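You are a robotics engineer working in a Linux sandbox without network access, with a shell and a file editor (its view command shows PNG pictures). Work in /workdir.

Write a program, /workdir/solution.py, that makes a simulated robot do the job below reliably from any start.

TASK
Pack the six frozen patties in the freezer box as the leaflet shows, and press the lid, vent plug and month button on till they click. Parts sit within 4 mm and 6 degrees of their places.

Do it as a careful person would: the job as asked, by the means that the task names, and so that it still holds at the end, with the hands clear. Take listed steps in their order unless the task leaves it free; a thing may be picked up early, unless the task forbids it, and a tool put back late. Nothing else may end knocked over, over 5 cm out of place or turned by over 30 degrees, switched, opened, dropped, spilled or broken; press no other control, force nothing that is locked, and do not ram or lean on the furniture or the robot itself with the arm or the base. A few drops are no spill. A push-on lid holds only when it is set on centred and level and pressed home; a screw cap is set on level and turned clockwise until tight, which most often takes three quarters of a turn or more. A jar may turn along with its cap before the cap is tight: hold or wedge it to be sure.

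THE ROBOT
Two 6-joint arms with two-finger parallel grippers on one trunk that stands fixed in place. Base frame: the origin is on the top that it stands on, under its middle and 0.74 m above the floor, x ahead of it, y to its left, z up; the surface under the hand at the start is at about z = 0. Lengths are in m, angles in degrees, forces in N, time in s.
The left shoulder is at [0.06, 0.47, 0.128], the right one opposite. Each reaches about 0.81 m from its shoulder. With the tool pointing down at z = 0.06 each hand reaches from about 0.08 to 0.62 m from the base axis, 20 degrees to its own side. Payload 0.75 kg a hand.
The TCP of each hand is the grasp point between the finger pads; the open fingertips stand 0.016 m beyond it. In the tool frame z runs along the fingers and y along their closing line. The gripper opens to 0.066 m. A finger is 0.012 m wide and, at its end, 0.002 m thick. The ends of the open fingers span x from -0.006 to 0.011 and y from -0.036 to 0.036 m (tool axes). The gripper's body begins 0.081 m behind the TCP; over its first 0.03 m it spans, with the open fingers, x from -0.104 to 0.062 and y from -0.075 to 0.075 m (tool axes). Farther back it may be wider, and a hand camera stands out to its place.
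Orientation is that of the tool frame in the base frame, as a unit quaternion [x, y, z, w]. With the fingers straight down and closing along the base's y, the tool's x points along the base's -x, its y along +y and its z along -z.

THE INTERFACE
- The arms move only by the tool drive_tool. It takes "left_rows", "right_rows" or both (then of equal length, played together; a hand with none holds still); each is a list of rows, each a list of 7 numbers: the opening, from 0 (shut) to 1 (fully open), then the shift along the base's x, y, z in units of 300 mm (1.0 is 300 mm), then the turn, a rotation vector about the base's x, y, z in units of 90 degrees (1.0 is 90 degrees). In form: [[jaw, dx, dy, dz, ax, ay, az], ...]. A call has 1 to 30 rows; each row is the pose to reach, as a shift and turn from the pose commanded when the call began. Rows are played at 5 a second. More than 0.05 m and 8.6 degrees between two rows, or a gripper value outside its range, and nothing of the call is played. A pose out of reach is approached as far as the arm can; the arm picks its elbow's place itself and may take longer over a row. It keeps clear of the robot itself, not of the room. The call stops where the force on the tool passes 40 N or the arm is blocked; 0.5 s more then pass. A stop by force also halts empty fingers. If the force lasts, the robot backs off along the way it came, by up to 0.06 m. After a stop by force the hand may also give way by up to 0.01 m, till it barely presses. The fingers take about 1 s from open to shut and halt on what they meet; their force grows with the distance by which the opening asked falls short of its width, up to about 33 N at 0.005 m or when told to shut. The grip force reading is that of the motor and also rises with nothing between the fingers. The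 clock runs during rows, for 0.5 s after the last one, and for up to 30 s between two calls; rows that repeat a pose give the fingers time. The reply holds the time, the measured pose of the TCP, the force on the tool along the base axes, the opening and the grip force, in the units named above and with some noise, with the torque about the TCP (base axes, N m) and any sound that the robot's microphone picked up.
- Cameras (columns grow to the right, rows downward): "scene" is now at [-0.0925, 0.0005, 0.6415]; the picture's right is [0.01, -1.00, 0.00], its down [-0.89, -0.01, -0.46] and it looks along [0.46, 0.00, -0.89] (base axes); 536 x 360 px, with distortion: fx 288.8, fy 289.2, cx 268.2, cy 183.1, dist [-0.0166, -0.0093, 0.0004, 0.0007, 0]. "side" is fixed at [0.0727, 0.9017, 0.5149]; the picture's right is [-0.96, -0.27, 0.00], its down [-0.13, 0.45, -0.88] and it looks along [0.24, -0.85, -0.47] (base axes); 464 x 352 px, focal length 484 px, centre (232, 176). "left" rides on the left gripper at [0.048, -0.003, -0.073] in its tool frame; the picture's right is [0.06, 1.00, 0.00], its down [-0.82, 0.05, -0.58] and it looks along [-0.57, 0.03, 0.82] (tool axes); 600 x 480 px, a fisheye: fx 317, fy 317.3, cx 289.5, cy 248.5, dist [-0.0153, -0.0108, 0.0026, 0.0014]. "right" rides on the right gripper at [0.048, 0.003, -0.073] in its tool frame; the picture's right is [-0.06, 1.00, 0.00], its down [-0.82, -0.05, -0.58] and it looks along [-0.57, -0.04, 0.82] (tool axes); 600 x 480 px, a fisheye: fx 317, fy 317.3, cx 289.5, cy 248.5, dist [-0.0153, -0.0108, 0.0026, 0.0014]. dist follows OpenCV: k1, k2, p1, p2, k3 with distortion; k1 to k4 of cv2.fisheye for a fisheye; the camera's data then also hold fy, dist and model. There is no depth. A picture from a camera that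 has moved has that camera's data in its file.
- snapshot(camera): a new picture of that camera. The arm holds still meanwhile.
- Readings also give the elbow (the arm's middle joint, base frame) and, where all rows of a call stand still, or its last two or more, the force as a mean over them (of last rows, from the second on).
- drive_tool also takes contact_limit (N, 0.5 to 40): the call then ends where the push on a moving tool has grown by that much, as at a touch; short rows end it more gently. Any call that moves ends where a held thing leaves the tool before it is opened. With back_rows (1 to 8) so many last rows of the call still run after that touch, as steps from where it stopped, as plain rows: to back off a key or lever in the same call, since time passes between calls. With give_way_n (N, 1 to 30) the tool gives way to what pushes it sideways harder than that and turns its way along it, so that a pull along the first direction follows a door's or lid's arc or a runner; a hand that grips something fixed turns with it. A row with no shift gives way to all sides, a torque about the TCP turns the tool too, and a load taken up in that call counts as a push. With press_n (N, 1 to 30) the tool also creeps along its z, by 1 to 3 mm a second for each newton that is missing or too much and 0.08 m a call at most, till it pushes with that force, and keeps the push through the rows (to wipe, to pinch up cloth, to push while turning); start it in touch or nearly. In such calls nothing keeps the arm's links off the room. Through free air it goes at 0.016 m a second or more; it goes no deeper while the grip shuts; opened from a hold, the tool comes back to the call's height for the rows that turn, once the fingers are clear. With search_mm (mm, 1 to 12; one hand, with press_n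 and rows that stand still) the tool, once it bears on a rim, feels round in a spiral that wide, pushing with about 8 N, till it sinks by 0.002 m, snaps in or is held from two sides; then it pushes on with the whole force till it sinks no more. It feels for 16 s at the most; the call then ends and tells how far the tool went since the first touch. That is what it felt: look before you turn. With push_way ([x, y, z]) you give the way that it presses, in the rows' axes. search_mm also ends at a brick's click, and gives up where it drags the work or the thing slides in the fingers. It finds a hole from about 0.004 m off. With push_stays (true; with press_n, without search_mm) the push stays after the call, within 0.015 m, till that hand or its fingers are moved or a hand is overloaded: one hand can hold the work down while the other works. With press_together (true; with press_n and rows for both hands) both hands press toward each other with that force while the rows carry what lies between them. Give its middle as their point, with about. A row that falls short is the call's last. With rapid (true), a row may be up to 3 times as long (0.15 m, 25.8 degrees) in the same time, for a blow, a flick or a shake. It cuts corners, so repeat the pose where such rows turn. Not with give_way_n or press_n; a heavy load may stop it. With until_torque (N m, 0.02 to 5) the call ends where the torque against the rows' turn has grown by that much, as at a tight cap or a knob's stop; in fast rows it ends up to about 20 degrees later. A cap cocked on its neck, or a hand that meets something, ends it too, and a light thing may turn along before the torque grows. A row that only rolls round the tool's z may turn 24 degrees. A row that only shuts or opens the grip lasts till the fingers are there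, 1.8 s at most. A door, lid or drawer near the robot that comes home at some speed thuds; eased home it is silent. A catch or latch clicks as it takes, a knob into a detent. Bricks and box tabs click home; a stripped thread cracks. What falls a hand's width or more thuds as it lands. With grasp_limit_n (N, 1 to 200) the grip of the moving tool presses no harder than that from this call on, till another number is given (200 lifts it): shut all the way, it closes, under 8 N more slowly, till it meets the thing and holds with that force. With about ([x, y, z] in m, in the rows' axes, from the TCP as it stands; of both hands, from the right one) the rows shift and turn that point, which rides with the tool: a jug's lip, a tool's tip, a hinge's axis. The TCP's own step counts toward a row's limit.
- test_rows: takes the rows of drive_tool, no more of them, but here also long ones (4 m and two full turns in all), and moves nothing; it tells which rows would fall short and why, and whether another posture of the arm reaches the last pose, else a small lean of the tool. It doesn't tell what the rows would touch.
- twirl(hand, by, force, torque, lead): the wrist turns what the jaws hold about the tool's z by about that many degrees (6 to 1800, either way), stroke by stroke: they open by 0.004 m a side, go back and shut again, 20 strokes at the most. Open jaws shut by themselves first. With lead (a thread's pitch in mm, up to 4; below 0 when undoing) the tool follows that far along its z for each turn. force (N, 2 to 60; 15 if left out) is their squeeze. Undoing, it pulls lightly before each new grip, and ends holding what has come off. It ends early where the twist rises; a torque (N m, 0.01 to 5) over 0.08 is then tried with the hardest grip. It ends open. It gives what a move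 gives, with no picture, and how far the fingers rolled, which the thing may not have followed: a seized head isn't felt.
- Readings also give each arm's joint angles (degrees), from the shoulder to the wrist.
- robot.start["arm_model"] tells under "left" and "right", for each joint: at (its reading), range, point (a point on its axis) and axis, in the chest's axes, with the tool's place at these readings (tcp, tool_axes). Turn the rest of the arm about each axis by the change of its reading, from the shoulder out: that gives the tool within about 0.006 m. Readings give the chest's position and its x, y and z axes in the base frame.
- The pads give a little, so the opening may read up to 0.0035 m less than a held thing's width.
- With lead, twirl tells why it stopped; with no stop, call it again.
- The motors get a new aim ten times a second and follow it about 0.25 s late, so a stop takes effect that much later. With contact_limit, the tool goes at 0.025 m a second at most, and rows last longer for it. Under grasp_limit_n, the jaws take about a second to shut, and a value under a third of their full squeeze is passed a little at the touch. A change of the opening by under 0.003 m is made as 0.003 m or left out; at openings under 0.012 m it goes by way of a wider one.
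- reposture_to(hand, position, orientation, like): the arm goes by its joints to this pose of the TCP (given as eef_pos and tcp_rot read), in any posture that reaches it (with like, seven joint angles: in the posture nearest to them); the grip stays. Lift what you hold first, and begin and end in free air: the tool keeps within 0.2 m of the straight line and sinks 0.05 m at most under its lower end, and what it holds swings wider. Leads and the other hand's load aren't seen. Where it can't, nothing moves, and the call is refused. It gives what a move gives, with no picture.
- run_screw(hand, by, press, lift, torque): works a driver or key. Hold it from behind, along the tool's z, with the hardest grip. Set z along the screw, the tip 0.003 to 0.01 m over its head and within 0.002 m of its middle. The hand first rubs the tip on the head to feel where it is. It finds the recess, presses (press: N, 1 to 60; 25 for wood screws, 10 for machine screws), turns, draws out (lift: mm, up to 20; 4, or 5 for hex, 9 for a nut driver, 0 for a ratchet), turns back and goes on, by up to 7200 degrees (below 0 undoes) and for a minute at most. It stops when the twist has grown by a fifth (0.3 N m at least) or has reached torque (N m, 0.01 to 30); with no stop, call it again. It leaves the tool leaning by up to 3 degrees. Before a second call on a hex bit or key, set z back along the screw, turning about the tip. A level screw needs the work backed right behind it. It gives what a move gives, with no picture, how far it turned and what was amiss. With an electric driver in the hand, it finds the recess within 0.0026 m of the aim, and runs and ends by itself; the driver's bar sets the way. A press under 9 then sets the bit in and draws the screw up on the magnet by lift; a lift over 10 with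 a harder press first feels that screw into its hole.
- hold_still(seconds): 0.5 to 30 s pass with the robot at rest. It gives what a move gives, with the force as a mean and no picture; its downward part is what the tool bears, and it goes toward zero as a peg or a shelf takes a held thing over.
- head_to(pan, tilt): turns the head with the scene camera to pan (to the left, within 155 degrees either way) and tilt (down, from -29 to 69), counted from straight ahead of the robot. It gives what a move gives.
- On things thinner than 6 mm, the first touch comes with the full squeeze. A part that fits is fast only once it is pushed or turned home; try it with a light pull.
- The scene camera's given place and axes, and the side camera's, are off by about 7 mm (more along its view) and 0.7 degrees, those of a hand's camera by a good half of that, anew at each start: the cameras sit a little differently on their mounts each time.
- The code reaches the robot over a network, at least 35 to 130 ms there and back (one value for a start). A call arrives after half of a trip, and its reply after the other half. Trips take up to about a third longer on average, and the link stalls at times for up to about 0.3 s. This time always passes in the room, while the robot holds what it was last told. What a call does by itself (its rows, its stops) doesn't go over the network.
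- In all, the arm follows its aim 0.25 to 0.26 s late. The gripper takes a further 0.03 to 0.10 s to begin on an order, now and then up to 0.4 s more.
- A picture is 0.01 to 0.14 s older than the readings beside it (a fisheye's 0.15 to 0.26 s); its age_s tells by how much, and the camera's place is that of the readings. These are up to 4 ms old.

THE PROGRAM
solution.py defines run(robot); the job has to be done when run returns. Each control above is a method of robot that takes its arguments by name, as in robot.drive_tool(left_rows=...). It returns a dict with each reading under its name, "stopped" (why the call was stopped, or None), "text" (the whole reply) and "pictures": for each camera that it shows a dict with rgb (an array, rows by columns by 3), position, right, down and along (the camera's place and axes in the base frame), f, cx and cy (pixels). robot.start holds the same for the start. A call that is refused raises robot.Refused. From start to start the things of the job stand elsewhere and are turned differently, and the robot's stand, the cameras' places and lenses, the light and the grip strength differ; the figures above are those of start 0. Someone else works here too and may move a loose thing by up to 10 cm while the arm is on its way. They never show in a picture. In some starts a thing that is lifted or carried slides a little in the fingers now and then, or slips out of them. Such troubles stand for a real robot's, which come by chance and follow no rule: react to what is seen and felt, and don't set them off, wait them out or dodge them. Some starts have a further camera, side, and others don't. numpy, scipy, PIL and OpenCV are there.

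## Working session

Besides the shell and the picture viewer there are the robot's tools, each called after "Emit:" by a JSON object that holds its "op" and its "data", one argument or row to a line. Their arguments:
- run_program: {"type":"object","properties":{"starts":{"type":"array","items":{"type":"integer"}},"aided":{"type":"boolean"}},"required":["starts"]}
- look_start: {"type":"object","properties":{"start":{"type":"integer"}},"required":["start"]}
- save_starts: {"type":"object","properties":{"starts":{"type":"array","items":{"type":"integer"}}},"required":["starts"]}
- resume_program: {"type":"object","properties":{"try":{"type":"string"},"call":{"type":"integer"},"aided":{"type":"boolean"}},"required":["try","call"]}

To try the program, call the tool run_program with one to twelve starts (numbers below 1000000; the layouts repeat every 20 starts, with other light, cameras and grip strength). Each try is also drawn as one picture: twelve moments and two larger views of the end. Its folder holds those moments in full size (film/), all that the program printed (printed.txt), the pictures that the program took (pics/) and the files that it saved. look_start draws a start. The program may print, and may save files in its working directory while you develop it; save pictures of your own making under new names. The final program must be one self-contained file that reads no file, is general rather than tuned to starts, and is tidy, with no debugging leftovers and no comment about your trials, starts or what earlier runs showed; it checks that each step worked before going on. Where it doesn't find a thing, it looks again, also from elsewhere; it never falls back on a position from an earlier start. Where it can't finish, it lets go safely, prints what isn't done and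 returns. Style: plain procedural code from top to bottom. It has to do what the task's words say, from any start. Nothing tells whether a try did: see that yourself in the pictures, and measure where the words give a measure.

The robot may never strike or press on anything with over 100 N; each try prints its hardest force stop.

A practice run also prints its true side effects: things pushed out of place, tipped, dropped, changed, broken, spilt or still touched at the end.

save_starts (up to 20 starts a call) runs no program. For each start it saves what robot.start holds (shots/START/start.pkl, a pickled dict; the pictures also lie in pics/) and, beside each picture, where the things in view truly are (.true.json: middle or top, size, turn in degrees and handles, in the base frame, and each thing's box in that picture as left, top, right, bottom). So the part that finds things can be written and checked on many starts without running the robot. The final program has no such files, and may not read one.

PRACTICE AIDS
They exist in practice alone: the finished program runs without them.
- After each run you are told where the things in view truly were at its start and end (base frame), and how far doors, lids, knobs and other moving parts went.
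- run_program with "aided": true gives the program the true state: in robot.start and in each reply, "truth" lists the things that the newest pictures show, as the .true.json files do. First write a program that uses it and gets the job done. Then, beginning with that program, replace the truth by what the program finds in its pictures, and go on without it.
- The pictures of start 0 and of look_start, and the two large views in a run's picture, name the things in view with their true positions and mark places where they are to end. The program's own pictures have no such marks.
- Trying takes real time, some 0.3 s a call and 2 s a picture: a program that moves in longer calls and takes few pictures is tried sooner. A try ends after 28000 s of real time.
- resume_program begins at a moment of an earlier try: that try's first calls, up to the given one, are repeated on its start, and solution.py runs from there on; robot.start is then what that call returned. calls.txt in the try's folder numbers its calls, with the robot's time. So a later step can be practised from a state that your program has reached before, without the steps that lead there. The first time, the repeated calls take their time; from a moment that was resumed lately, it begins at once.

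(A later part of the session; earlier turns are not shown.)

Emit:
{"op": "run_program", "data": {
  "starts": [101,102,103,105,107,119],
  "aided": true
}}

```text
start 101: the program ran to its end; ended at 1058 s after 617 calls; force stops 0; side effects: none; picture: runs/012_start101/film.png
truly, at the start (base frame, m): freezer box middle [0.335, 0.017, 0.037], turned 137.0 degrees; patty rack middle [0.295, 0.408, 0.015], turned -90.0 degrees; frozen patty middle [0.232, 0.269, 0.012], turned -90.0 degrees; frozen patty middle [0.332, 0.269, 0.012], turned 40.0 degrees; patty rack middle [0.432, 0.408, 0.015], turned -90.0 degrees; frozen patty middle [0.432, 0.269, 0.012], turned -20.0 degrees; frozen patty middle [0.232, -0.169, 0.012], turned 110.0 degrees; patty rack middle [0.291, -0.308, 0.015], turned -90.0 degrees; frozen patty middle [0.332, -0.169, 0.012], turned 50.0 degrees; frozen patty middle [0.432, -0.169, 0.012], turned -180.0 degrees; freezer box lid middle [0.43, -0.301, 0.019], turned -90.0 degrees; vent plug middle [0.072, 0.282, 0.007], turned -40.0 degrees; month button middle [0.028, -0.241, 0.007], turned -112.0 degrees; red tray middle [0.332, -0.265, 0.006], turned -90.0 degrees; freezer box leaflet middle [0.593, 0.05, 0.133], turned -90.0 degrees; black tray middle [0.332, 0.365, 0.006], turned -90.0 degrees
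truly, at the end (base frame, m): freezer box middle [0.219, -0.002, 0.037], turned -177.0 degrees; patty rack middle [0.218, -0.001, 0.015], turned -178.0 degrees; frozen patty middle [0.174, -0.002, 0.016], turned -27.0 degrees; frozen patty middle [0.261, 0.001, 0.016], turned 104.0 degrees; patty rack middle [0.218, -0.003, 0.037], turned -177.0 degrees; frozen patty middle [0.174, -0.005, 0.038], turned 71.0 degrees; frozen patty middle [0.261, 0.0, 0.038], turned 10.0 degrees; patty rack middle [0.218, -0.001, 0.059], turned 3.0 degrees; frozen patty middle [0.263, 0.001, 0.06], turned -20.0 degrees; frozen patty middle [0.176, -0.001, 0.06], turned 80.0 degrees; freezer box lid middle [0.219, -0.002, 0.08], turned 2.0 degrees; vent plug middle [0.165, -0.004, 0.085], turned -79.0 degrees; month button middle [0.273, 0.0, 0.085], turned -123.0 degrees; black tray middle [0.332, 0.365, 0.006], turned -90.0 degrees; napkin middle [0.324, 0.626, 0.025], its own corners [[0.361, 0.672, 0.001], [0.2, 0.643, 0.008], [0.355, 0.556, 0.036], [0.446, 0.581, 0.002]], 21% lying open; red tray middle [0.332, -0.265, 0.006], turned -90.0 degrees
5] -38.6 moved [-0.1  0.5  1.6 -0. ] true [0.165, -0.003] z0.083 y-79.0 t0
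  [87] lid 1.00 n169 at [221.3  -5.1  77.6] 1.4 moved [ 0.   0.1 -0.3  0. ] true [0.219, -0.002] z0.065 y2.0 t0
off plug [ 0.2 -0.6  1.9]
   > lower z 0.1100 miss [-1.5  1.6 -3.8  0.7  0.4 -0.2] F [ 1.3 -6.  11.3] 0.0038
SOUND [944.4, 551] heard: snap
   > press 11 8 8 15 12 14 20 19 6 True
  [88] plug 0.63 n73 at [166.3  -7.8  74.8] -38.6 moved [-0.8 -0.7 -2.8 -0. ] true [0.165, -0.004] z0.077 y-79.0 t0
  [88] lid 1.00 n169 at [220.7  -4.8  77.7] 1.3 moved [-0.5  0.3  0.1 -0.2] true [0.219, -0.002] z0.065 y2.0 t0
off plug [-0.  -1.8 -2.9]
===== pack [951.1, 556] ('button', [0.023, -0.24])
  [89] button 1.00 n70 at [  27.1 -241.1   -0.6] 0.0 moved [ 4.6 -1.1 -2.6  0. ] true [0.028, -0.241] z0.0 y-112.0 t0
  [90] button 0.82 n71 at [  27.2 -241.2   -0.6] -0.0 moved [ 0.  -0.1 -0.1 -0. ] true [0.028, -0.241] z0.0 y-112.0 t0
   > lower z 0.0199 miss [-0.4 -0.4 -0.7 -0.2  0.2 -0.1] F [0.8 0.9 4.2] 0.0007
   > grasp right yaw 100 wrist 2 room 0.101 opening 0.0346 
  [91] held button 0.62 n55 at [ 3.6  0.1 18.7] change [ 0.8  0.1 -1.4 -0.   0.   0. ]
  [92] held button 0.49 n55 at [ 3.6  0.1 18.8] change [ 0.  -0.   0.1 -0.  -0.  -0. ]
  [92] lid 1.00 n101 at [218.4   1.1  77.4] -0.8 moved [-2.4  6.  -0.3 -2.1] true [0.219, -0.002] z0.065 y2.0 t0
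  [93] held button 0.56 n55 at [ 2.1  0.  20.6] change [-1.5 -0.1  1.7 -0.   0.4 -0. ]
  [93] lid 1.00 n87 at [218.3   1.   77.5] -0.8 moved [-0.1 -0.1  0.1  0. ] true [0.219, -0.002] z0.065 y2.0 t0
  [94] held button 0.55 n56 at [ 1.8  0.1 21.1] change [-0.3  0.1  0.5  0.   0.   0. ]
   > lower z 0.1021 miss [ 0.1  0.3 -0.9  0.1 -0.  -0. ] F [0.9 1.5 4.3] 0.0009
   > lower z 0.0996 miss [ 0.1 -0.5 -0.1  0.1 -0.1 -0. ] F [0.3 1.9 4. ] 0.0001
   > release opening 0.0466 
  [95] button 0.75 n72 at [272.1   1.1  77.3] -10.8 moved [-0.4  0.3 -0.3 -0. ] true [0.273, 0.0] z0.079 y-123.0 t0
  [95] lid 0.99 n137 at [218.    0.9  77.5] -0.8 moved [-0.2 -0.1 -0.1 -0.1] true [0.219, -0.002] z0.065 y2.0 t0
off button [-0.3  1.  -0.2]
   > lower z 0.1078 miss [-0.2 -0.3 -2.6 -0.5  0.1  0.2] F [ 3.8 10.   9.4] 0.0026
SOUND [1043.1, 610] heard: snap
   > press 6 8 8 9 9 9 14 18 14 20 2 True
  [96] button 0.69 n72 at [272.6   1.   77.1] -10.8 moved [ 0.5 -0.1 -0.3 -0. ] true [0.273, 0.0] z0.077 y-123.0 t0
  [96] lid 0.99 n135 at [218.3   1.   77.2] -0.8 moved [ 0.3  0.2 -0.2  0.1] true [0.219, -0.002] z0.065 y2.0 t0
off button [-0.1  0.7 -0.1]
END [1057.8, 617]

start 102: the program ran to its end; ended at 799 s after 410 calls; force stops 0; side effects: none; picture: runs/012_start102/film.png
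truly, at the start (base frame, m): freezer box middle [0.209, 0.017, 0.037], turned -8.0 degrees; patty rack middle [0.295, 0.408, 0.015], turned -90.0 degrees; frozen patty middle [0.232, 0.269, 0.012], turned -90.0 degrees; frozen patty middle [0.332, 0.269, 0.012], turned 40.0 degrees; patty rack middle [0.432, 0.408, 0.015], turned -90.0 degrees; frozen patty middle [0.432, 0.269, 0.012], turned -20.0 degrees; frozen patty middle [0.232, -0.169, 0.012], turned 110.0 degrees; patty rack middle [0.291, -0.308, 0.015], turned -90.0 degrees; frozen patty middle [0.332, -0.169, 0.012], turned 50.0 degrees; frozen patty middle [0.432, -0.169, 0.012], turned -180.0 degrees; freezer box lid middle [0.43, -0.301, 0.019], turned -90.0 degrees; vent plug middle [0.134, 0.306, 0.007], turned 125.0 degrees; month button middle [0.082, -0.28, 0.007], turned -146.0 degrees; red tray middle [0.332, -0.265, 0.006], turned -90.0 degrees; freezer box leaflet middle [0.593, 0.05, 0.133], turned -90.0 degrees; black tray middle [0.332, 0.365, 0.006], turned -90.0 degrees
truly, at the end (base frame, m): freezer box middle [0.21, 0.019, 0.037], turned -8.0 degrees; patty rack middle [0.21, 0.018, 0.015], turned 172.0 degrees; frozen patty middle [0.166, 0.024, 0.016], turned -39.0 degrees; frozen patty middle [0.252, 0.012, 0.016], turned 92.0 degrees; patty rack middle [0.21, 0.017, 0.037], turned 172.0 degrees; frozen patty middle [0.167, 0.026, 0.038], turned 69.0 degrees; frozen patty middle [0.208, -0.173, 0.012], turned 115.0 degrees; patty rack middle [0.291, -0.308, 0.015], turned -90.0 degrees; frozen patty middle [0.332, -0.169, 0.012], turned 50.0 degrees; frozen patty middle [0.432, -0.169, 0.012], turned -180.0 degrees; freezer box lid middle [0.43, -0.301, 0.019], turned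 -90.0 degrees; vent plug middle [0.134, 0.306, 0.007], turned 125.0 degrees; month button middle [0.082, -0.28, 0.007], turned -146.0 degrees; black tray middle [0.332, 0.365, 0.006], turned -90.0 degrees; napkin middle [0.324, 0.626, 0.025], its own corners [[0.361, 0.672, 0.001], [0.2, 0.643, 0.008], [0.355, 0.556, 0.036], [0.446, 0.581, 0.002]], 21% lying open; red tray middle [0.332, -0.265, 0.006], turned -90.0 degrees
0.0 moved [-29.3  24.8   0.3   0. ] true [0.225, -0.169] z0.004 y113.0 t0
  [47] patty 0.90 n60 at [ 204.9 -161.1    1.9] -0.0 moved [  1.7 -13.4  -0.5  -0. ] true [0.225, -0.169] z0.004 y113.0 t0
   > lower z 0.0259 miss [-0.2 -0.7 -1.5 -0.1 -0.  -0.2] F [1.  0.3 4.5] 0.0015
   > grasp right yaw 90 wrist 25 room 0.105 opening 0.0530 
  [48] held patty NOT FOUND
TROUBLE the patty does not sit right in the fingers
   > lower z 0.0259 miss [ 0.4  0.6 -0.   0.1  0.1 -0.3] F [-1.1 -0.3  5.2] 0.0
   > release opening 0.0652 
===== survey [610.2, 328] 
  [49] scene
  [50] box 0.96 n209 at [213.9  17.2  72.9] -9.8 moved [ -8.3 -10.3  -0.1  -2.2] true [0.21, 0.019] z0.0 y-8.0 t0
   > survey leaflet [0.514 0.057] lid[ 433 -303] rack[ 298 -310] patty[ 225 -173] patty[ 340 -170] patty[ 443 -170] plug[138 302] button[  85 -280] 
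===== pack [628.4, 334] ('patty', [0.225, -0.173])
  [51] patty 0.88 n60 at [ 194.8 -149.2    2.5] -0.0 moved [-30.2  23.3   0.5  -0. ] true [0.217, -0.171] z0.004 y114.0 t0
  [52] patty 0.90 n60 at [ 197.6 -163.     1.6] -0.0 moved [  2.8 -13.8  -0.9  -0. ] true [0.217, -0.171] z0.004 y114.0 t0
   > lower z 0.0256 miss [-0.3 -0.2  0.3 -0.1  0.  -0.2] F [-0.3  1.   3.8] -0.0003
   > grasp right yaw 90 wrist 24 room 0.100 opening 0.0530 
  [53] held patty 0.62 n50 at [ 4.5  0.7 20.7] change [ 1.7  0.7 -1.4 -0.1 -0.2  0. ]
  [54] held patty NOT FOUND
TROUBLE the patty does not sit right in the fingers
   > lower z 0.0237 miss [-0.1 -0.4  0.1  0.2 -0.1  0.1] F [2.  1.9 4.4] -0.0001
   > release opening 0.0652 
===== survey [705.7, 369] 
  [55] scene
  [56] box 0.96 n241 at [213.8  17.2  72.9] -9.8 moved [ -8.2 -10.2  -0.1  -2.2] true [0.21, 0.019] z0.0 y-8.0 t0
   > survey leaflet [0.514 0.057] lid[ 433 -300] rack[ 298 -310] patty[ 218 -175] patty[ 340 -170] patty[ 443 -168] plug[138 302] button[  85 -280] 
===== pack [723.4, 375] ('patty', [0.218, -0.175])
  [57] patty 0.92 n60 at [ 188.7 -149.8    2.5] 0.0 moved [-28.8  25.2   0.5   0. ] true [0.21, -0.171] z0.004 y114.0 t0
  [58] patty 0.88 n60 at [ 190.3 -163.1    2.4] 0.0 moved [  1.6 -13.3  -0.1   0. ] true [0.21, -0.171] z0.004 y114.0 t0
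   > lower z 0.0264 miss [-0.9 -1.2 -0.2 -0.4  0.4  0.3] F [-1.   0.9  3.9] 0.0002
   > grasp right yaw 110 wrist 43 room 0.087 opening 0.0521 
  [59] held patty NOT FOUND
TROUBLE the patty does not sit right in the fingers
GAVE UP
   > lower z 0.0250 miss [-0.4 -0.3 -0.7 -0.2 -0.   0.1] F [1.8 1.3 3.3] 0.0007
   > release opening 0.0640 
END [799.3, 410]

start 103: the program ran to its end; ended at 1160 s after 574 calls; force stops 0; side effects: none; picture: runs/012_start103/film.png
truly, at the start (base frame, m): freezer box middle [0.265, 0.182, 0.037], turned 43.0 degrees; patty rack middle [0.294, 0.504, 0.015], turned -90.0 degrees; frozen patty middle [0.232, 0.365, 0.012], turned -90.0 degrees; frozen patty middle [0.332, 0.366, 0.012], turned 40.0 degrees; patty rack middle [0.431, 0.505, 0.015], turned -90.0 degrees; frozen patty middle [0.432, 0.366, 0.012], turned -20.0 degrees; frozen patty middle [0.233, -0.073, 0.012], turned 110.0 degrees; patty rack middle [0.293, -0.212, 0.015], turned -90.0 degrees; frozen patty middle [0.333, -0.072, 0.012], turned 50.0 degrees; frozen patty middle [0.433, -0.072, 0.012], turned -180.0 degrees; freezer box lid middle [0.432, -0.204, 0.019], turned -90.0 degrees; vent plug middle [0.204, 0.421, 0.011], turned -54.0 degrees; month button middle [0.192, -0.256, 0.011], turned -129.0 degrees; red tray middle [0.334, -0.169, 0.006], turned -90.0 degrees; freezer box leaflet middle [0.594, 0.148, 0.133], turned -90.0 degrees; black tray middle [0.331, 0.462, 0.006], turned -90.0 degrees
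truly, at the end (base frame, m): freezer box middle [0.184, 0.048, 0.037], turned -1.0 degrees; patty rack middle [0.184, 0.047, 0.015], turned 178.0 degrees; frozen patty middle [0.227, 0.047, 0.016], turned 173.0 degrees; frozen patty middle [0.14, 0.048, 0.038], turned 101.0 degrees; patty rack middle [0.184, 0.048, 0.037], turned 179.0 degrees; frozen patty middle [0.226, 0.047, 0.038], turned -141.0 degrees; patty rack middle [0.184, 0.048, 0.059], turned 179.0 degrees; frozen patty middle [0.142, 0.051, 0.06], turned -27.0 degrees; frozen patty middle [0.452, -0.069, 0.012], turned 176.0 degrees; freezer box lid middle [0.432, -0.204, 0.019], turned -90.0 degrees; vent plug middle [0.204, 0.421, 0.011], turned -54.0 degrees; month button middle [0.192, -0.256, 0.011], turned -129.0 degrees; black tray middle [0.331, 0.462, 0.006], turned -90.0 degrees; napkin middle [0.324, 0.726, 0.025], its own corners [[0.362, 0.771, 0.001], [0.201, 0.743, 0.008], [0.355, 0.656, 0.036], [0.446, 0.681, 0.002]], 21% lying open; red tray middle [0.334, -0.169, 0.006], turned -90.0 degrees
.9   0.3] true [0.184, 0.048] z0.048 y179.0 t0
  [77] held patty 0.92 n49 at [ 3.6 -0.1 26.2] change [-0.3 -0.1  0.5  0.  -0.1 -0. ]
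  [77] rack 0.88 n173 at [176.8  46.4  48.8] 179.6 moved [ 0.1  0.  -0.1 -0. ] true [0.184, 0.048] z0.048 y179.0 t0
  [78] held patty 0.88 n49 at [ 3.6 -0.2 26. ] change [ 0.  -0.1 -0.1  0.  -0.1 -0. ]
   > lower z 0.0930 miss [ 0.  -0.9 -1.5 -0.2 -0.1  0. ] F [ -2.3 -12.8  -1.2] 0.0015
   > lower z 0.0779 miss [-0.3 -1.9 -2.5 -0.6  0.1 -0.1] F [ 2.1  8.7 10.1] 0.0025
   > release opening 0.0559 
  [79] patty 0.93 n60 at [134.6  49.   52.6] -80.3 moved [ 1.   0.1 -0.2 -0. ] true [0.142, 0.051] z0.052 y-27.0 t0
  [79] rack 0.87 n227 at [177.3  46.7  48.3] 179.4 moved [ 0.5  0.3 -0.5 -0.2] true [0.184, 0.048] z0.048 y179.0 t0
off patty [0.8 1.8 0.3]
===== pack [1023.8, 512] ('patty', [0.435, -0.068])
  [80] patty 0.95 n60 at [427.7 -70.4   0.9] -0.0 moved [-7.3 -2.9 -1.1 -0. ] true [0.433, -0.072] z0.004 y-180.0 t0
  [81] patty 0.90 n60 at [427.  -71.4   1.6] 0.0 moved [-0.7 -1.   0.7  0. ] true [0.433, -0.072] z0.004 y-180.0 t0
   > lower z 0.0256 miss [-0.1 -0.3 -0.3 -0.1  0.2 -0.1] F [2.3 1.7 3.8] 0.0003
   > grasp right yaw 100 wrist 53 room 0.035 opening 0.0522 
  [82] held patty NOT FOUND
TROUBLE the patty does not sit right in the fingers
STOPPED [1054.5, 529] stopped in row 7 (right hand): the held thing left the tool; the commanded pose is now the measured one
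TROUBLE the right arm was stopped: stopped in row 7 (right hand): the held thing left the tool; the commanded pose is now the measured one
TROUBLE the patty slipped out of the fingers
===== survey [1061.3, 533] 
  [83] scene
  [84] box 0.84 n249 at [189.3  47.4  73.1] -0.7 moved [-8.2 -4.3  0.1  0.8] true [0.184, 0.048] z0.0 y-1.0 t0
   > survey leaflet [0.507 0.156] lid[ 428 -200] patty[453 -65] plug[205 422] button[ 193 -253] 
===== pack [1079.7, 539] ('patty', [0.453, -0.065])
  [85] patty 0.87 n60 at [446.6 -67.3   1.2] -0.0 moved [-5.9 -2.3 -0.8 -0. ] true [0.452, -0.067] z0.004 y176.0 t0
  [86] patty 0.92 n60 at [445.7 -66.1   1.7] -0.0 moved [-0.8  1.2  0.6 -0. ] true [0.452, -0.067] z0.004 y176.0 t0
   > lower z 0.0257 miss [ 0.8  0.4 -0.2  0.1 -0.2 -0.1] F [-4.5 -4.2  2.6] 0.0002
   > grasp right yaw 110 wrist 64 room 0.016 opening 0.0529 
  [87] held patty NOT FOUND
TROUBLE the patty does not sit right in the fingers
GAVE UP
   > lower z 0.0249 miss [ 0.6  1.4 -1.2  0.2 -0.3  0.1] F [-3.6 -3.3  2.5] 0.0012
   > release opening 0.0650 
END [1160.0, 574]

start 105: the program ran to its end; ended at 757 s after 400 calls; force stops 0; side effects: none; picture: runs/012_start105/film.png
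truly, at the start (base frame, m): freezer box middle [0.234, 0.168, 0.037], turned -174.0 degrees; patty rack middle [0.345, 0.508, 0.015], turned -90.0 degrees; frozen patty middle [0.282, 0.369, 0.012], turned -90.0 degrees; frozen patty middle [0.382, 0.369, 0.012], turned 40.0 degrees; patty rack middle [0.482, 0.508, 0.015], turned -90.0 degrees; frozen patty middle [0.482, 0.369, 0.012], turned -20.0 degrees; frozen patty middle [0.282, -0.069, 0.012], turned 110.0 degrees; patty rack middle [0.341, -0.208, 0.015], turned -90.0 degrees; frozen patty middle [0.382, -0.069, 0.012], turned 50.0 degrees; frozen patty middle [0.482, -0.069, 0.012], turned -180.0 degrees; freezer box lid middle [0.48, -0.201, 0.019], turned -90.0 degrees; vent plug middle [0.163, 0.552, 0.007], turned -19.0 degrees; month button middle [0.106, -0.093, 0.007], turned 158.0 degrees; red tray middle [0.382, -0.165, 0.006], turned -90.0 degrees; freezer box leaflet middle [0.643, 0.15, 0.133], turned -90.0 degrees; black tray middle [0.382, 0.465, 0.006], turned -90.0 degrees
truly, at the end (base frame, m): freezer box middle [0.182, 0.04, 0.037], turned 177.0 degrees; patty rack middle [0.182, 0.039, 0.015], turned 177.0 degrees; frozen patty middle [0.138, 0.042, 0.016], turned -29.0 degrees; frozen patty middle [0.224, 0.039, 0.016], turned 40.0 degrees; patty rack middle [0.18, 0.039, 0.037], turned 177.0 degrees; frozen patty middle [0.479, 0.367, 0.012], turned -20.0 degrees; frozen patty middle [0.282, -0.069, 0.012], turned 110.0 degrees; patty rack middle [0.341, -0.208, 0.015], turned -90.0 degrees; frozen patty middle [0.382, -0.069, 0.012], turned 50.0 degrees; frozen patty middle [0.482, -0.069, 0.012], turned -180.0 degrees; freezer box lid middle [0.48, -0.201, 0.019], turned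 -90.0 degrees; vent plug middle [0.163, 0.552, 0.007], turned -19.0 degrees; month button middle [0.106, -0.093, 0.007], turned 158.0 degrees; black tray middle [0.382, 0.465, 0.006], turned -90.0 degrees; napkin middle [0.374, 0.726, 0.025], its own corners [[0.411, 0.772, 0.001], [0.25, 0.743, 0.008], [0.405, 0.656, 0.036], [0.496, 0.681, 0.002]], 21% lying open; red tray middle [0.382, -0.165, 0.006], turned -90.0 degrees
0] button[115 -85] 
===== pack [545.8, 293] ('patty', [0.498, 0.375])
  [49] patty 0.97 n60 at [492.6 369.6   3.8] -0.0 moved [-4.9 -5.4  1.8 -0. ] true [0.483, 0.368] z0.004 y-20.0 t0
  [50] patty 0.92 n60 at [492.7 370.7   6.2] 0.0 moved [0.1 1.2 2.4 0. ] true [0.483, 0.368] z0.004 y-20.0 t0
   > lower z 0.0302 miss [ 1.  -0.1  0.   0.1  0.1  0.1] F [ 1.5 -0.5  4.7] -0.0
   > grasp left yaw -90 wrist -77 room 0.037 opening 0.0523 
  [51] held patty NOT FOUND
TROUBLE the patty does not sit right in the fingers
   > lower z 0.0298 miss [ 1.  -0.6  0.  -0.   0.1  0.2] F [ 3.  -0.9  7.5] -0.0
   > release opening 0.0644 
===== survey [602.1, 324] 
  [52] scene
  [53] box 0.84 n215 at [192.6  44.1  73.1] -1.6 moved [-6.   9.9  0.1  2. ] true [0.182, 0.04] z0.0 y177.0 t0
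   > survey leaflet [0.572 0.16 ] lid[ 488 -198] rack[ 350 -205] patty[495 372] patty[295 -65] patty[395 -65] patty[498 -65] plug[173 547] button[115 -88] 
===== pack [620.0, 330] ('patty', [0.495, 0.372])
  [54] patty 0.98 n60 at [490.2 370.    3.8] -0.0 moved [-4.8 -2.5  1.8 -0. ] true [0.481, 0.368] z0.004 y-20.0 t0
  [55] patty 0.90 n60 at [490.4 370.7   5.5] -0.0 moved [ 0.2  0.7  1.8 -0. ] true [0.481, 0.368] z0.004 y-20.0 t0
   > lower z 0.0295 miss [ 0.3 -0.5  0.3  0.1 -0.1 -0.1] F [0.9 0.4 4.6] -0.0003
   > grasp left yaw -90 wrist -76 room 0.039 opening 0.0525 
  [56] held patty NOT FOUND
TROUBLE the patty does not sit right in the fingers
   > lower z 0.0288 miss [-0.5  0.   0.1 -0.1 -0.1 -0.1] F [-0.6 -0.3  5.9] -0.0001
   > release opening 0.0645 
===== survey [678.4, 362] 
  [57] scene
  [58] box 0.82 n213 at [192.5  43.7  72.9] -1.8 moved [-10.3  10.8  -0.1   3.3] true [0.182, 0.04] z0.0 y177.0 t0
   > survey leaflet [0.567 0.161] lid[ 485 -198] rack[ 345 -203] patty[493 372] patty[290 -65] patty[390 -65] patty[493 -63] plug[170 547] button[110 -88] 
===== pack [695.7, 368] ('patty', [0.493, 0.372])
  [59] patty 0.98 n60 at [489.8 369.9   3.8] -0.0 moved [-2.7 -2.6  1.8 -0. ] true [0.48, 0.368] z0.004 y-20.0 t0
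  [60] patty 0.90 n60 at [490.1 370.4   5.5] -0.0 moved [ 0.3  0.5  1.8 -0. ] true [0.48, 0.368] z0.004 y-20.0 t0
   > lower z 0.0295 miss [ 0.4 -0.1  0.9 -0.2 -0.2 -0. ] F [ 0.9 -1.3  3.1] -0.0009
   > grasp left yaw -90 wrist -77 room 0.035 opening 0.0524 
  [61] held patty NOT FOUND
TROUBLE the patty does not sit right in the fingers
GAVE UP
   > lower z 0.0273 miss [ 0.6  0.5 -0.1 -0.1  0.4  0. ] F [ 2.6 -0.2  6.7] 0.0001
   > release opening 0.0644 
END [757.4, 400]

start 107: the program ran to its end; ended at 1533 s after 823 calls; force stops 0; side effects: none; picture: runs/012_start107/film.png
truly, at the start (base frame, m): freezer box middle [0.39, -0.014, 0.037], turned 147.0 degrees; patty rack middle [0.345, 0.358, 0.015], turned -90.0 degrees; frozen patty middle [0.282, 0.219, 0.012], turned -90.0 degrees; frozen patty middle [0.382, 0.219, 0.012], turned 40.0 degrees; patty rack middle [0.482, 0.358, 0.015], turned -90.0 degrees; frozen patty middle [0.482, 0.219, 0.012], turned -20.0 degrees; frozen patty middle [0.282, -0.219, 0.012], turned 110.0 degrees; patty rack middle [0.341, -0.358, 0.015], turned -90.0 degrees; frozen patty middle [0.382, -0.219, 0.012], turned 50.0 degrees; frozen patty middle [0.482, -0.219, 0.012], turned -180.0 degrees; freezer box lid middle [0.48, -0.351, 0.019], turned -90.0 degrees; vent plug middle [0.133, 0.262, 0.007], turned -73.0 degrees; month button middle [0.062, -0.22, 0.007], turned -58.0 degrees; red tray middle [0.382, -0.315, 0.006], turned -90.0 degrees; freezer box leaflet middle [0.643, 0.0, 0.133], turned -90.0 degrees; black tray middle [0.382, 0.315, 0.006], turned -90.0 degrees
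truly, at the end (base frame, m): freezer box middle [0.224, -0.001, 0.037], turned -177.0 degrees; patty rack middle [0.224, -0.002, 0.015], turned -177.0 degrees; frozen patty middle [0.18, -0.003, 0.016], turned -24.0 degrees; frozen patty middle [0.268, 0.002, 0.016], turned 105.0 degrees; patty rack middle [0.224, -0.001, 0.037], turned -177.0 degrees; frozen patty middle [0.268, 0.0, 0.038], turned 72.0 degrees; frozen patty middle [0.181, -0.003, 0.038], turned 29.0 degrees; patty rack middle [0.223, -0.001, 0.059], turned 3.0 degrees; frozen patty middle [0.265, 0.002, 0.06], turned -19.0 degrees; frozen patty middle [0.18, -0.003, 0.06], turned -108.0 degrees; freezer box lid middle [0.224, -0.001, 0.08], turned 3.0 degrees; vent plug middle [0.17, -0.004, 0.085], turned -91.0 degrees; month button middle [0.277, 0.002, 0.085], turned -52.0 degrees; napkin middle [0.374, 0.576, 0.025], its own corners [[0.411, 0.622, 0.001], [0.25, 0.593, 0.008], [0.405, 0.506, 0.036], [0.496, 0.531, 0.002]], 21% lying open; red tray middle [0.382, -0.315, 0.006], turned -90.0 degrees; black tray middle [0.382, 0.313, 0.006], turned -90.0 degrees
ved [-0.  -0.1  1.5 -0. ] true [0.169, -0.005] z0.082 y-91.0 t0
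  [109] lid 1.00 n159 at [213.7  -3.7  77.3] 2.7 moved [-0.   0.  -0.3 -0.1] true [0.223, -0.003] z0.065 y4.0 t0
off plug [ 0.  -0.8  1.8]
   > lower z 0.1095 miss [ 0.9  1.1 -3.9  0.5  0.1  0.3] F [  1.2 -13.4  14. ] 0.0039
SOUND [1412.7, 755] heard: snap
   > press 11 12 13 14 20 19 10 True
  [110] plug 0.78 n72 at [158.7   1.2  90.6] -17.3 moved [-0.6  8.4 13.3 -0. ] true [0.169, -0.005] z0.077 y-91.0 t0
  [110] lid 1.00 n135 at [213.6  -2.4  77.2] 2.3 moved [-0.1  1.3 -0.1 -0.4] true [0.223, -0.001] z0.065 y3.0 t0
off plug [-0.5  5.8 13.4]
===== pack [1419.7, 760] ('button', [0.043, -0.213])
  [111] button 1.00 n70 at [  57.8 -219.6   -0.9] 0.0 moved [15.3 -7.1 -2.9  0. ] true [0.062, -0.22] z0.0 y-58.0 t0
  [112] button 0.84 n70 at [  58.3 -219.8   -0.7] -0.0 moved [ 0.5 -0.2  0.2 -0. ] true [0.062, -0.22] z0.0 y-58.0 t0
   > lower z 0.0198 miss [ 0.3  1.  -0.7  0.1 -0.3  0.5] F [-0.4  2.3  2.6] 0.0007
   > grasp right yaw 89 wrist -1 room 0.079 opening 0.0348 
  [113] held button 0.58 n53 at [ 2.7  0.1 23.8] change [-0.1  0.1  2.9 -0.  -0.2  0. ]
  [114] held button 0.53 n53 at [ 2.5  0.2 24.3] change [-0.2  0.   0.5  0.  -0.   0. ]
  [114] lid 1.00 n113 at [220.3  -1.7  77.1] 2.3 moved [ 6.8  0.7 -0.1  0. ] true [0.223, -0.001] z0.065 y3.0 t0
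  [115] held button 0.55 n55 at [ 1.   0.  26.3] change [-1.5 -0.2  2.   0.   0.3 -0. ]
  [115] lid 1.00 n100 at [220.4  -1.7  77.1] 2.3 moved [ 0.1  0.   0.  -0. ] true [0.223, -0.001] z0.065 y3.0 t0
  [116] held button 0.59 n56 at [-1.2  0.1 29.3] change [-2.2  0.1  3.  -0.   0.4  0. ]
   > lower z 0.1103 miss [ 1.6  0.3 -0.4  0.2 -0.3 -0.1] F [ -5.4 -12.7  -3.2] 0.0004
   > lower z 0.1074 miss [ 0.2 -2.2 -0.4 -0.6 -0.2 -0.4] F [ 4.3 10.6  2. ] 0.0004
   > release opening 0.0464 
  [117] button 0.66 n71 at [274.3   2.3  75.8] 2.8 moved [-0.2 -0.7 -1.4  0. ] true [0.277, 0.002] z0.079 y-52.0 t0
  [117] lid 1.00 n139 at [220.6  -1.7  77.2] 2.3 moved [ 0.2 -0.   0.1 -0. ] true [0.223, -0.001] z0.065 y3.0 t0
off button [-0.6  1.8 -1.5]
   > lower z 0.1063 miss [ 0.1 -0.1 -3.8 -0.4  0.2 -0. ] F [ 2.5  5.1 12.3] 0.0038
SOUND [1516.5, 815] heard: snap
   > press 9 12 11 14 13 18 -3 True
  [118] button 0.76 n70 at [274.6   3.1  74.5] 2.8 moved [ 0.3  0.8 -2.7 -0. ] true [0.277, 0.002] z0.077 y-52.0 t0
  [118] lid 1.00 n133 at [220.8  -1.3  77.3] 2.4 moved [0.2 0.4 0.  0.1] true [0.224, -0.001] z0.065 y3.0 t0
off button [-0.6  2.1 -2.7]
END [1533.2, 823]

start 119: the program ran to its end; ended at 448 s after 221 calls; force stops 0; side effects: none; picture: runs/012_start119/film.png
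truly, at the start (base frame, m): freezer box middle [0.326, 0.088, 0.037], turned 99.0 degrees; patty rack middle [0.345, 0.458, 0.015], turned -90.0 degrees; frozen patty middle [0.282, 0.319, 0.012], turned -90.0 degrees; frozen patty middle [0.382, 0.319, 0.012], turned 40.0 degrees; patty rack middle [0.482, 0.458, 0.015], turned -90.0 degrees; frozen patty middle [0.482, 0.319, 0.012], turned -20.0 degrees; frozen patty middle [0.282, -0.119, 0.012], turned 110.0 degrees; patty rack middle [0.341, -0.258, 0.015], turned -90.0 degrees; frozen patty middle [0.382, -0.119, 0.012], turned 50.0 degrees; frozen patty middle [0.482, -0.119, 0.012], turned -180.0 degrees; freezer box lid middle [0.48, -0.251, 0.019], turned -90.0 degrees; vent plug middle [0.178, 0.481, 0.007], turned -46.0 degrees; month button middle [0.087, -0.269, 0.007], turned -66.0 degrees; red tray middle [0.382, -0.215, 0.006], turned -90.0 degrees; freezer box leaflet middle [0.643, 0.1, 0.133], turned -90.0 degrees; black tray middle [0.382, 0.415, 0.006], turned -90.0 degrees
truly, at the end (base frame, m): freezer box middle [0.213, 0.013, 0.037], turned -177.0 degrees; patty rack middle [0.214, 0.014, 0.015], turned -177.0 degrees; frozen patty middle [0.171, 0.011, 0.016], turned -28.0 degrees; frozen patty middle [0.381, 0.317, 0.012], turned 41.0 degrees; patty rack middle [0.482, 0.458, 0.015], turned -90.0 degrees; frozen patty middle [0.482, 0.319, 0.012], turned -20.0 degrees; frozen patty middle [0.282, -0.119, 0.012], turned 110.0 degrees; patty rack middle [0.341, -0.258, 0.015], turned -90.0 degrees; frozen patty middle [0.382, -0.119, 0.012], turned 50.0 degrees; frozen patty middle [0.482, -0.119, 0.012], turned -180.0 degrees; freezer box lid middle [0.48, -0.251, 0.019],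 turned -90.0 degrees; vent plug middle [0.178, 0.481, 0.007], turned -46.0 degrees; month button middle [0.087, -0.269, 0.007], turned -66.0 degrees; black tray middle [0.382, 0.415, 0.006], turned -90.0 degrees; napkin middle [0.374, 0.676, 0.025], its own corners [[0.411, 0.722, 0.001], [0.25, 0.693, 0.008], [0.405, 0.606, 0.036], [0.496, 0.631, 0.002]], 21% lying open; red tray middle [0.382, -0.215, 0.006], turned -90.0 degrees
t0
  [23] patty 0.90 n60 at [382.1 318.2   4.4] -0.0 moved [-0.3  0.1  1.3 -0. ] true [0.382, 0.319] z0.004 y40.0 t0
   > lower z 0.0284 miss [ 0.7 -0.1 -0.3  0.   0.  -0. ] F [ 1.5 -0.1  2.5] 0.0003
   > grasp left yaw -80 wrist -54 room 0.112 opening 0.0528 
  [24] held patty NOT FOUND
TROUBLE the patty does not sit right in the fingers
   > lower z 0.0286 miss [-0.1  1.2 -0.   0.   0.1  0.2] F [ 0.7 -0.1  4.1] 0.0
   > release opening 0.0647 
===== survey [311.4, 160] 
  [25] scene
  [26] box 0.90 n214 at [214.   13.8  72.9] 0.6 moved [ 0.3  0.3 -0.1 -3.2] true [0.213, 0.013] z0.0 y-177.0 t0
   > survey leaflet [0.55  0.115] lid[ 473 -248] rack[465 462] rack[ 338 -255] patty[ 278 -118] patty[370 325] patty[473 327] patty[ 378 -115] patty[ 480 -113] plug[163 480] button[  83 -270] 
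===== pack [329.3, 166] ('patty', [0.37, 0.325])
  [27] patty 1.00 n60 at [381.2 315.8   2.6] 0.0 moved [11.2 -9.2  0.6  0. ] true [0.381, 0.317] z0.004 y40.0 t0
  [28] patty 0.88 n60 at [381.  315.9   4.4] 0.0 moved [-0.2  0.1  1.8  0. ] true [0.381, 0.317] z0.004 y40.0 t0
   > lower z 0.0284 miss [-0.9 -0.1  0.  -0.1  0.1  0. ] F [1.6 0.5 4. ] -0.0
   > grasp left yaw -80 wrist -54 room 0.109 opening 0.0528 
STOPPED [357.8, 179] stopped in row 6 (left hand): the held thing left the tool; the commanded pose is now the measured one
TROUBLE the left arm was stopped: stopped in row 6 (left hand): the held thing left the tool; the commanded pose is now the measured one
TROUBLE the patty slipped out of the fingers
===== survey [366.8, 184] 
  [29] scene
  [30] box 0.88 n214 at [213.9  13.9  72.8] 0.6 moved [ 0.3  0.4 -0.2 -3.3] true [0.213, 0.013] z0.0 y-177.0 t0
   > survey leaflet [0.55  0.115] lid[ 473 -245] rack[465 462] rack[ 338 -255] patty[373 325] patty[ 278 -118] patty[473 327] patty[ 378 -115] patty[ 480 -113] plug[163 480] button[  83 -270] 
===== pack [384.6, 190] ('patty', [0.373, 0.325])
  [31] patty 1.00 n60 at [381.8 316.    2.8] -0.0 moved [ 9.3 -9.   0.8 -0. ] true [0.382, 0.317] z0.004 y41.0 t0
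  [32] patty 0.92 n60 at [381.7 316.    4.5] -0.0 moved [-0.1 -0.1  1.7 -0. ] true [0.382, 0.317] z0.004 y41.0 t0
   > lower z 0.0285 miss [ 0.  -0.2  0.2 -0.  -0.  -0. ] F [ 0.9 -0.7  4.1] -0.0002
   > grasp left yaw -80 wrist -54 room 0.109 opening 0.0528 
  [33] held patty NOT FOUND
TROUBLE the patty does not sit right in the fingers
GAVE UP
   > lower z 0.0269 miss [ 0.9  0.3 -0.3  0.1 -0.1  0.2] F [ 0.  -0.2  4. ] 0.0003
   > release opening 0.0650 
END [448.4, 221]
```

```bash
cd /workdir && cat dev/show.py dev/crop.py; for s in 102 103 105 119; do echo "#### $s"; grep -n -E "TROUBLE|STOPPED|NOT FOUND|grasp" runs/012_start$s/printed.txt | cut -c1-150; done
```

```text
import sys; sys.path.insert(0,'/workdir/dev')
from u import *
import glob as _g
np.set_printoptions(suppress=True,linewidth=170)
for f in sorted(_g.glob('/workdir/src/[a-e]*.py')): exec(open(f).read())
def load(run):
    d=_g.glob(f'/workdir/runs/{run}*')[0]; L=pickle.load(open(d+'/log.pkl','rb'))
    for p in L['pics']: p['rgb']=cv2.imdecode(p['rgb'],1)
    return L
def overlay(p,fits,s=1.5,g=.7,tag=''):
    im=cv2.resize(gam(p['rgb'],g),None,fx=s,fy=s,interpolation=cv2.INTER_CUBIC)
    for r in fits:
      if r:
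        for u,w in zip(project(p,mapped(r['pose'],r['edges'][:,:3])),r['found']): cv2.circle(im,tuple(np.round(u*s+(s-1)/2).astype(int)),1,(0,255,0) if w>.3 else (255,0,255),-1)
    cv2.putText(im,tag,(4,22),0,.7,(255,255,0),2)
    return im
if __name__=='__main__':
    L=load(sys.argv[1]); ids=[int(x) for x in sys.argv[2].split(',')]; s=float(sys.argv[3]) if len(sys.argv)>3 else 1
    n=int(sys.argv[4]) if len(sys.argv)>4 else (2 if len(ids)<=4 else 3)
    tile([overlay(L['pics'][i],[f['fit'] for f in L['fits'] if f['pic']==i and len(sys.argv)<6],s,tag=str(i)) for i in ids],n)
from show import *
# crop.py RUN ids halfsize scale cols [x]: crops round the first fit of each picture
L=load(sys.argv[1]); ids=[int(x) for x in sys.argv[2].split(',')]; h=int(sys.argv[3]); s=float(sys.argv[4]); ims=[]
for i in ids:
    p=L['pics'][i]; fs=[f['fit'] for f in L['fits'] if f['pic']==i and f['fit']]
    c=project(p,fs[0]['pose'][:3,3]) if fs else np.array([300,240]); 
    if len(sys.argv)>6 and 'c' in sys.argv[6]: c=np.array([300,240])
    im=overlay(p,[] if len(sys.argv)>6 and 'x' in sys.argv[6] else fs,s,.8); x,y=np.clip(c,h,[600-h,480-h]).astype(int)
    im=im[int((y-h)*s):int((y+h)*s),int((x-h)*s):int((x+h)*s)].copy(); cv2.putText(im,str(i),(4,22),0,.7,(255,255,0),2); ims.append(im)
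tile(ims,int(sys.argv[5]))
#### 102
12:   > grasp left yaw -3 wrist 13 room 0.119 opening 0.0072 
28:   > grasp left yaw -60 wrist -11 room 0.150 opening 0.0526 
45:   > grasp left yaw -60 wrist -23 room 0.105 opening 0.0522 
63:   > grasp left yaw -2 wrist 8 room 0.061 opening 0.0070 
79:   > grasp left yaw -100 wrist -71 room 0.043 opening 0.0519 
96:   > grasp right yaw 80 wrist 16 room 0.128 opening 0.0524 
97:  [43] held patty NOT FOUND
98:TROUBLE the patty does not sit right in the fingers
109:   > grasp right yaw 90 wrist 25 room 0.105 opening 0.0530 
110:  [48] held patty NOT FOUND
111:TROUBLE the patty does not sit right in the fingers
122:   > grasp right yaw 90 wrist 24 room 0.100 opening 0.0530 
124:  [54] held patty NOT FOUND
125:TROUBLE the patty does not sit right in the fingers
136:   > grasp right yaw 110 wrist 43 room 0.087 opening 0.0521 
137:  [59] held patty NOT FOUND
138:TROUBLE the patty does not sit right in the fingers
#### 103
11:   > grasp left yaw 44 wrist 97 room 0.113 opening 0.0027 
21:   > grasp left yaw 2 wrist -6 room 0.113 opening 0.0072 
37:   > grasp left yaw -80 wrist -49 room 0.053 opening 0.0528 
39:STOPPED [220.8, 110] stopped in row 3 (left hand): the held thing left the tool; the commanded pose is now the measured one
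40:TROUBLE the patty slipped out of the fingers
49:   > grasp right yaw 90 wrist 23 room -0.017 opening 0.0526 
66:   > grasp left yaw -80 wrist -49 room 0.053 opening 0.0524 
84:   > grasp left yaw 1 wrist -5 room 0.250 opening 0.0073 
100:   > grasp left yaw -60 wrist -39 room 0.135 opening 0.0520 
117:   > grasp left yaw -60 wrist -44 room 0.136 opening 0.0528 
141:   > grasp right yaw -179 wrist 134 room -0.051 opening 0.0073 
168:   > grasp right yaw 80 wrist 23 room 0.120 opening 0.0520 
185:   > grasp right yaw 100 wrist 53 room 0.035 opening 0.0522 
186:  [82] held patty NOT FOUND
187:TROUBLE the patty does not sit right in the fingers
188:STOPPED [1054.5, 529] stopped in row 7 (right hand): the held thing left the tool; the commanded pose is now the measured one
189:TROUBLE the right arm was stopped: stopped in row 7 (right hand): the held thing left the tool; the commanded pose is now the measured one
190:TROUBLE the patty slipped out of the fingers
199:   > grasp right yaw 110 wrist 64 room 0.016 opening 0.0529 
200:  [87] held patty NOT FOUND
201:TROUBLE the patty does not sit right in the fingers
#### 105
13:   > grasp left yaw 8 wrist 63 room 0.153 opening 0.0027 
23:   > grasp left yaw 2 wrist -5 room 0.139 opening 0.0073 
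39:   > grasp left yaw -60 wrist -37 room 0.105 opening 0.0520 
54:  [25] patty NOT FOUND true [0.368, 0.444] z0.004 y41.0 t0
55:  [26] patty NOT FOUND true [0.368, 0.444] z0.004 y41.0 t0
56:TROUBLE the patty is not where it was
65:   > grasp left yaw -0 wrist 4 room 0.116 opening 0.0526 
83:   > grasp left yaw 1 wrist -4 room 0.068 opening 0.0073 
99:   > grasp left yaw -90 wrist -76 room 0.031 opening 0.0525 
100:  [46] held patty NOT FOUND
101:TROUBLE the patty does not sit right in the fingers
112:   > grasp left yaw -90 wrist -77 room 0.037 opening 0.0523 
113:  [51] held patty NOT FOUND
114:TROUBLE the patty does not sit right in the fingers
125:   > grasp left yaw -90 wrist -76 room 0.039 opening 0.0525 
126:  [56] held patty NOT FOUND
127:TROUBLE the patty does not sit right in the fingers
138:   > grasp left yaw -90 wrist -77 room 0.035 opening 0.0524 
139:  [61] held patty NOT FOUND
140:TROUBLE the patty does not sit right in the fingers
#### 119
11:   > grasp left yaw -84 wrist -34 room 0.131 opening 0.0026 
21:   > grasp left yaw -3 wrist -0 room 0.143 opening 0.0072 
37:   > grasp left yaw -60 wrist -26 room 0.132 opening 0.0525 
54:   > grasp left yaw -80 wrist -54 room 0.112 opening 0.0528 
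55:  [24] held patty NOT FOUND
56:TROUBLE the patty does not sit right in the fingers
67:   > grasp left yaw -80 wrist -54 room 0.109 opening 0.0528 
68:STOPPED [357.8, 179] stopped in row 6 (left hand): the held thing left the tool; the commanded pose is now the measured one
69:TROUBLE the left arm was stopped: stopped in row 6 (left hand): the held thing left the tool; the commanded pose is now the measured one
70:TROUBLE the patty slipped out of the fingers
79:   > grasp left yaw -80 wrist -54 room 0.109 opening 0.0528 
80:  [33] held patty NOT FOUND
81:TROUBLE the patty does not sit right in the fingers
```

```bash
cd /workdir && python3 dev/show.py 012_start102 41,42,43,46,47,48 1 3; sed -n 92,112p runs/012_start102/printed.txt | cut -c1-170; mv v.png v2.png; python3 dev/show.py 012_start119 22,23,24,28,32,33 1 3
```

```text
===== pack [453.5, 252] ('patty', [0.248, -0.173])
  [41] patty 0.90 n60 at [ 210.6 -145.7    2.2] 0.0 moved [-36.9  26.8   0.2   0. ] true [0.232, -0.169] z0.004 y110.0 t0
  [42] patty 0.88 n60 at [ 211.8 -161.     0.9] -0.0 moved [  1.2 -15.3  -1.3  -0. ] true [0.232, -0.169] z0.004 y110.0 t0
   > lower z 0.0249 miss [-0.3 -0.3 -0.3 -0.2  0.2  0.2] F [0.8 1.  5.4] 0.0003
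   > grasp right yaw 80 wrist 16 room 0.128 opening 0.0524 
  [43] held patty NOT FOUND
TROUBLE the patty does not sit right in the fingers
   > lower z 0.0243 miss [-0.2 -0.7 -0.1 -0.1  0.   0.1] F [ 0.5 -0.3  7.2] 0.0001
   > release opening 0.0644 
===== survey [525.4, 289] 
  [44] scene
  [45] box 0.99 n208 at [213.9  17.2  72.9] -9.8 moved [ -8.  -10.1  -0.1  -2.2] true [0.21, 0.019] z0.0 y-8.0 t0
   > survey leaflet [0.515 0.057] lid[ 433 -300] rack[ 298 -310] patty[ 340 -170] patty[ 233 -173] patty[ 443 -168] plug[138 302] button[  88 -280] 
===== pack [543.1, 295] ('patty', [0.233, -0.173])
  [46] patty 0.90 n60 at [ 203.2 -147.7    2.3] 0.0 moved [-29.3  24.8   0.3   0. ] true [0.225, -0.169] z0.004 y113.0 t0
  [47] patty 0.90 n60 at [ 204.9 -161.1    1.9] -0.0 moved [  1.7 -13.4  -0.5  -0. ] true [0.225, -0.169] z0.004 y113.0 t0
   > lower z 0.0259 miss [-0.2 -0.7 -1.5 -0.1 -0.  -0.2] F [1.  0.3 4.5] 0.0015
   > grasp right yaw 90 wrist 25 room 0.105 opening 0.0530 
  [48] held patty NOT FOUND
TROUBLE the patty does not sit right in the fingers
   > lower z 0.0259 miss [ 0.4  0.6 -0.   0.1  0.1 -0.3] F [-1.1 -0.3  5.2] 0.0
```

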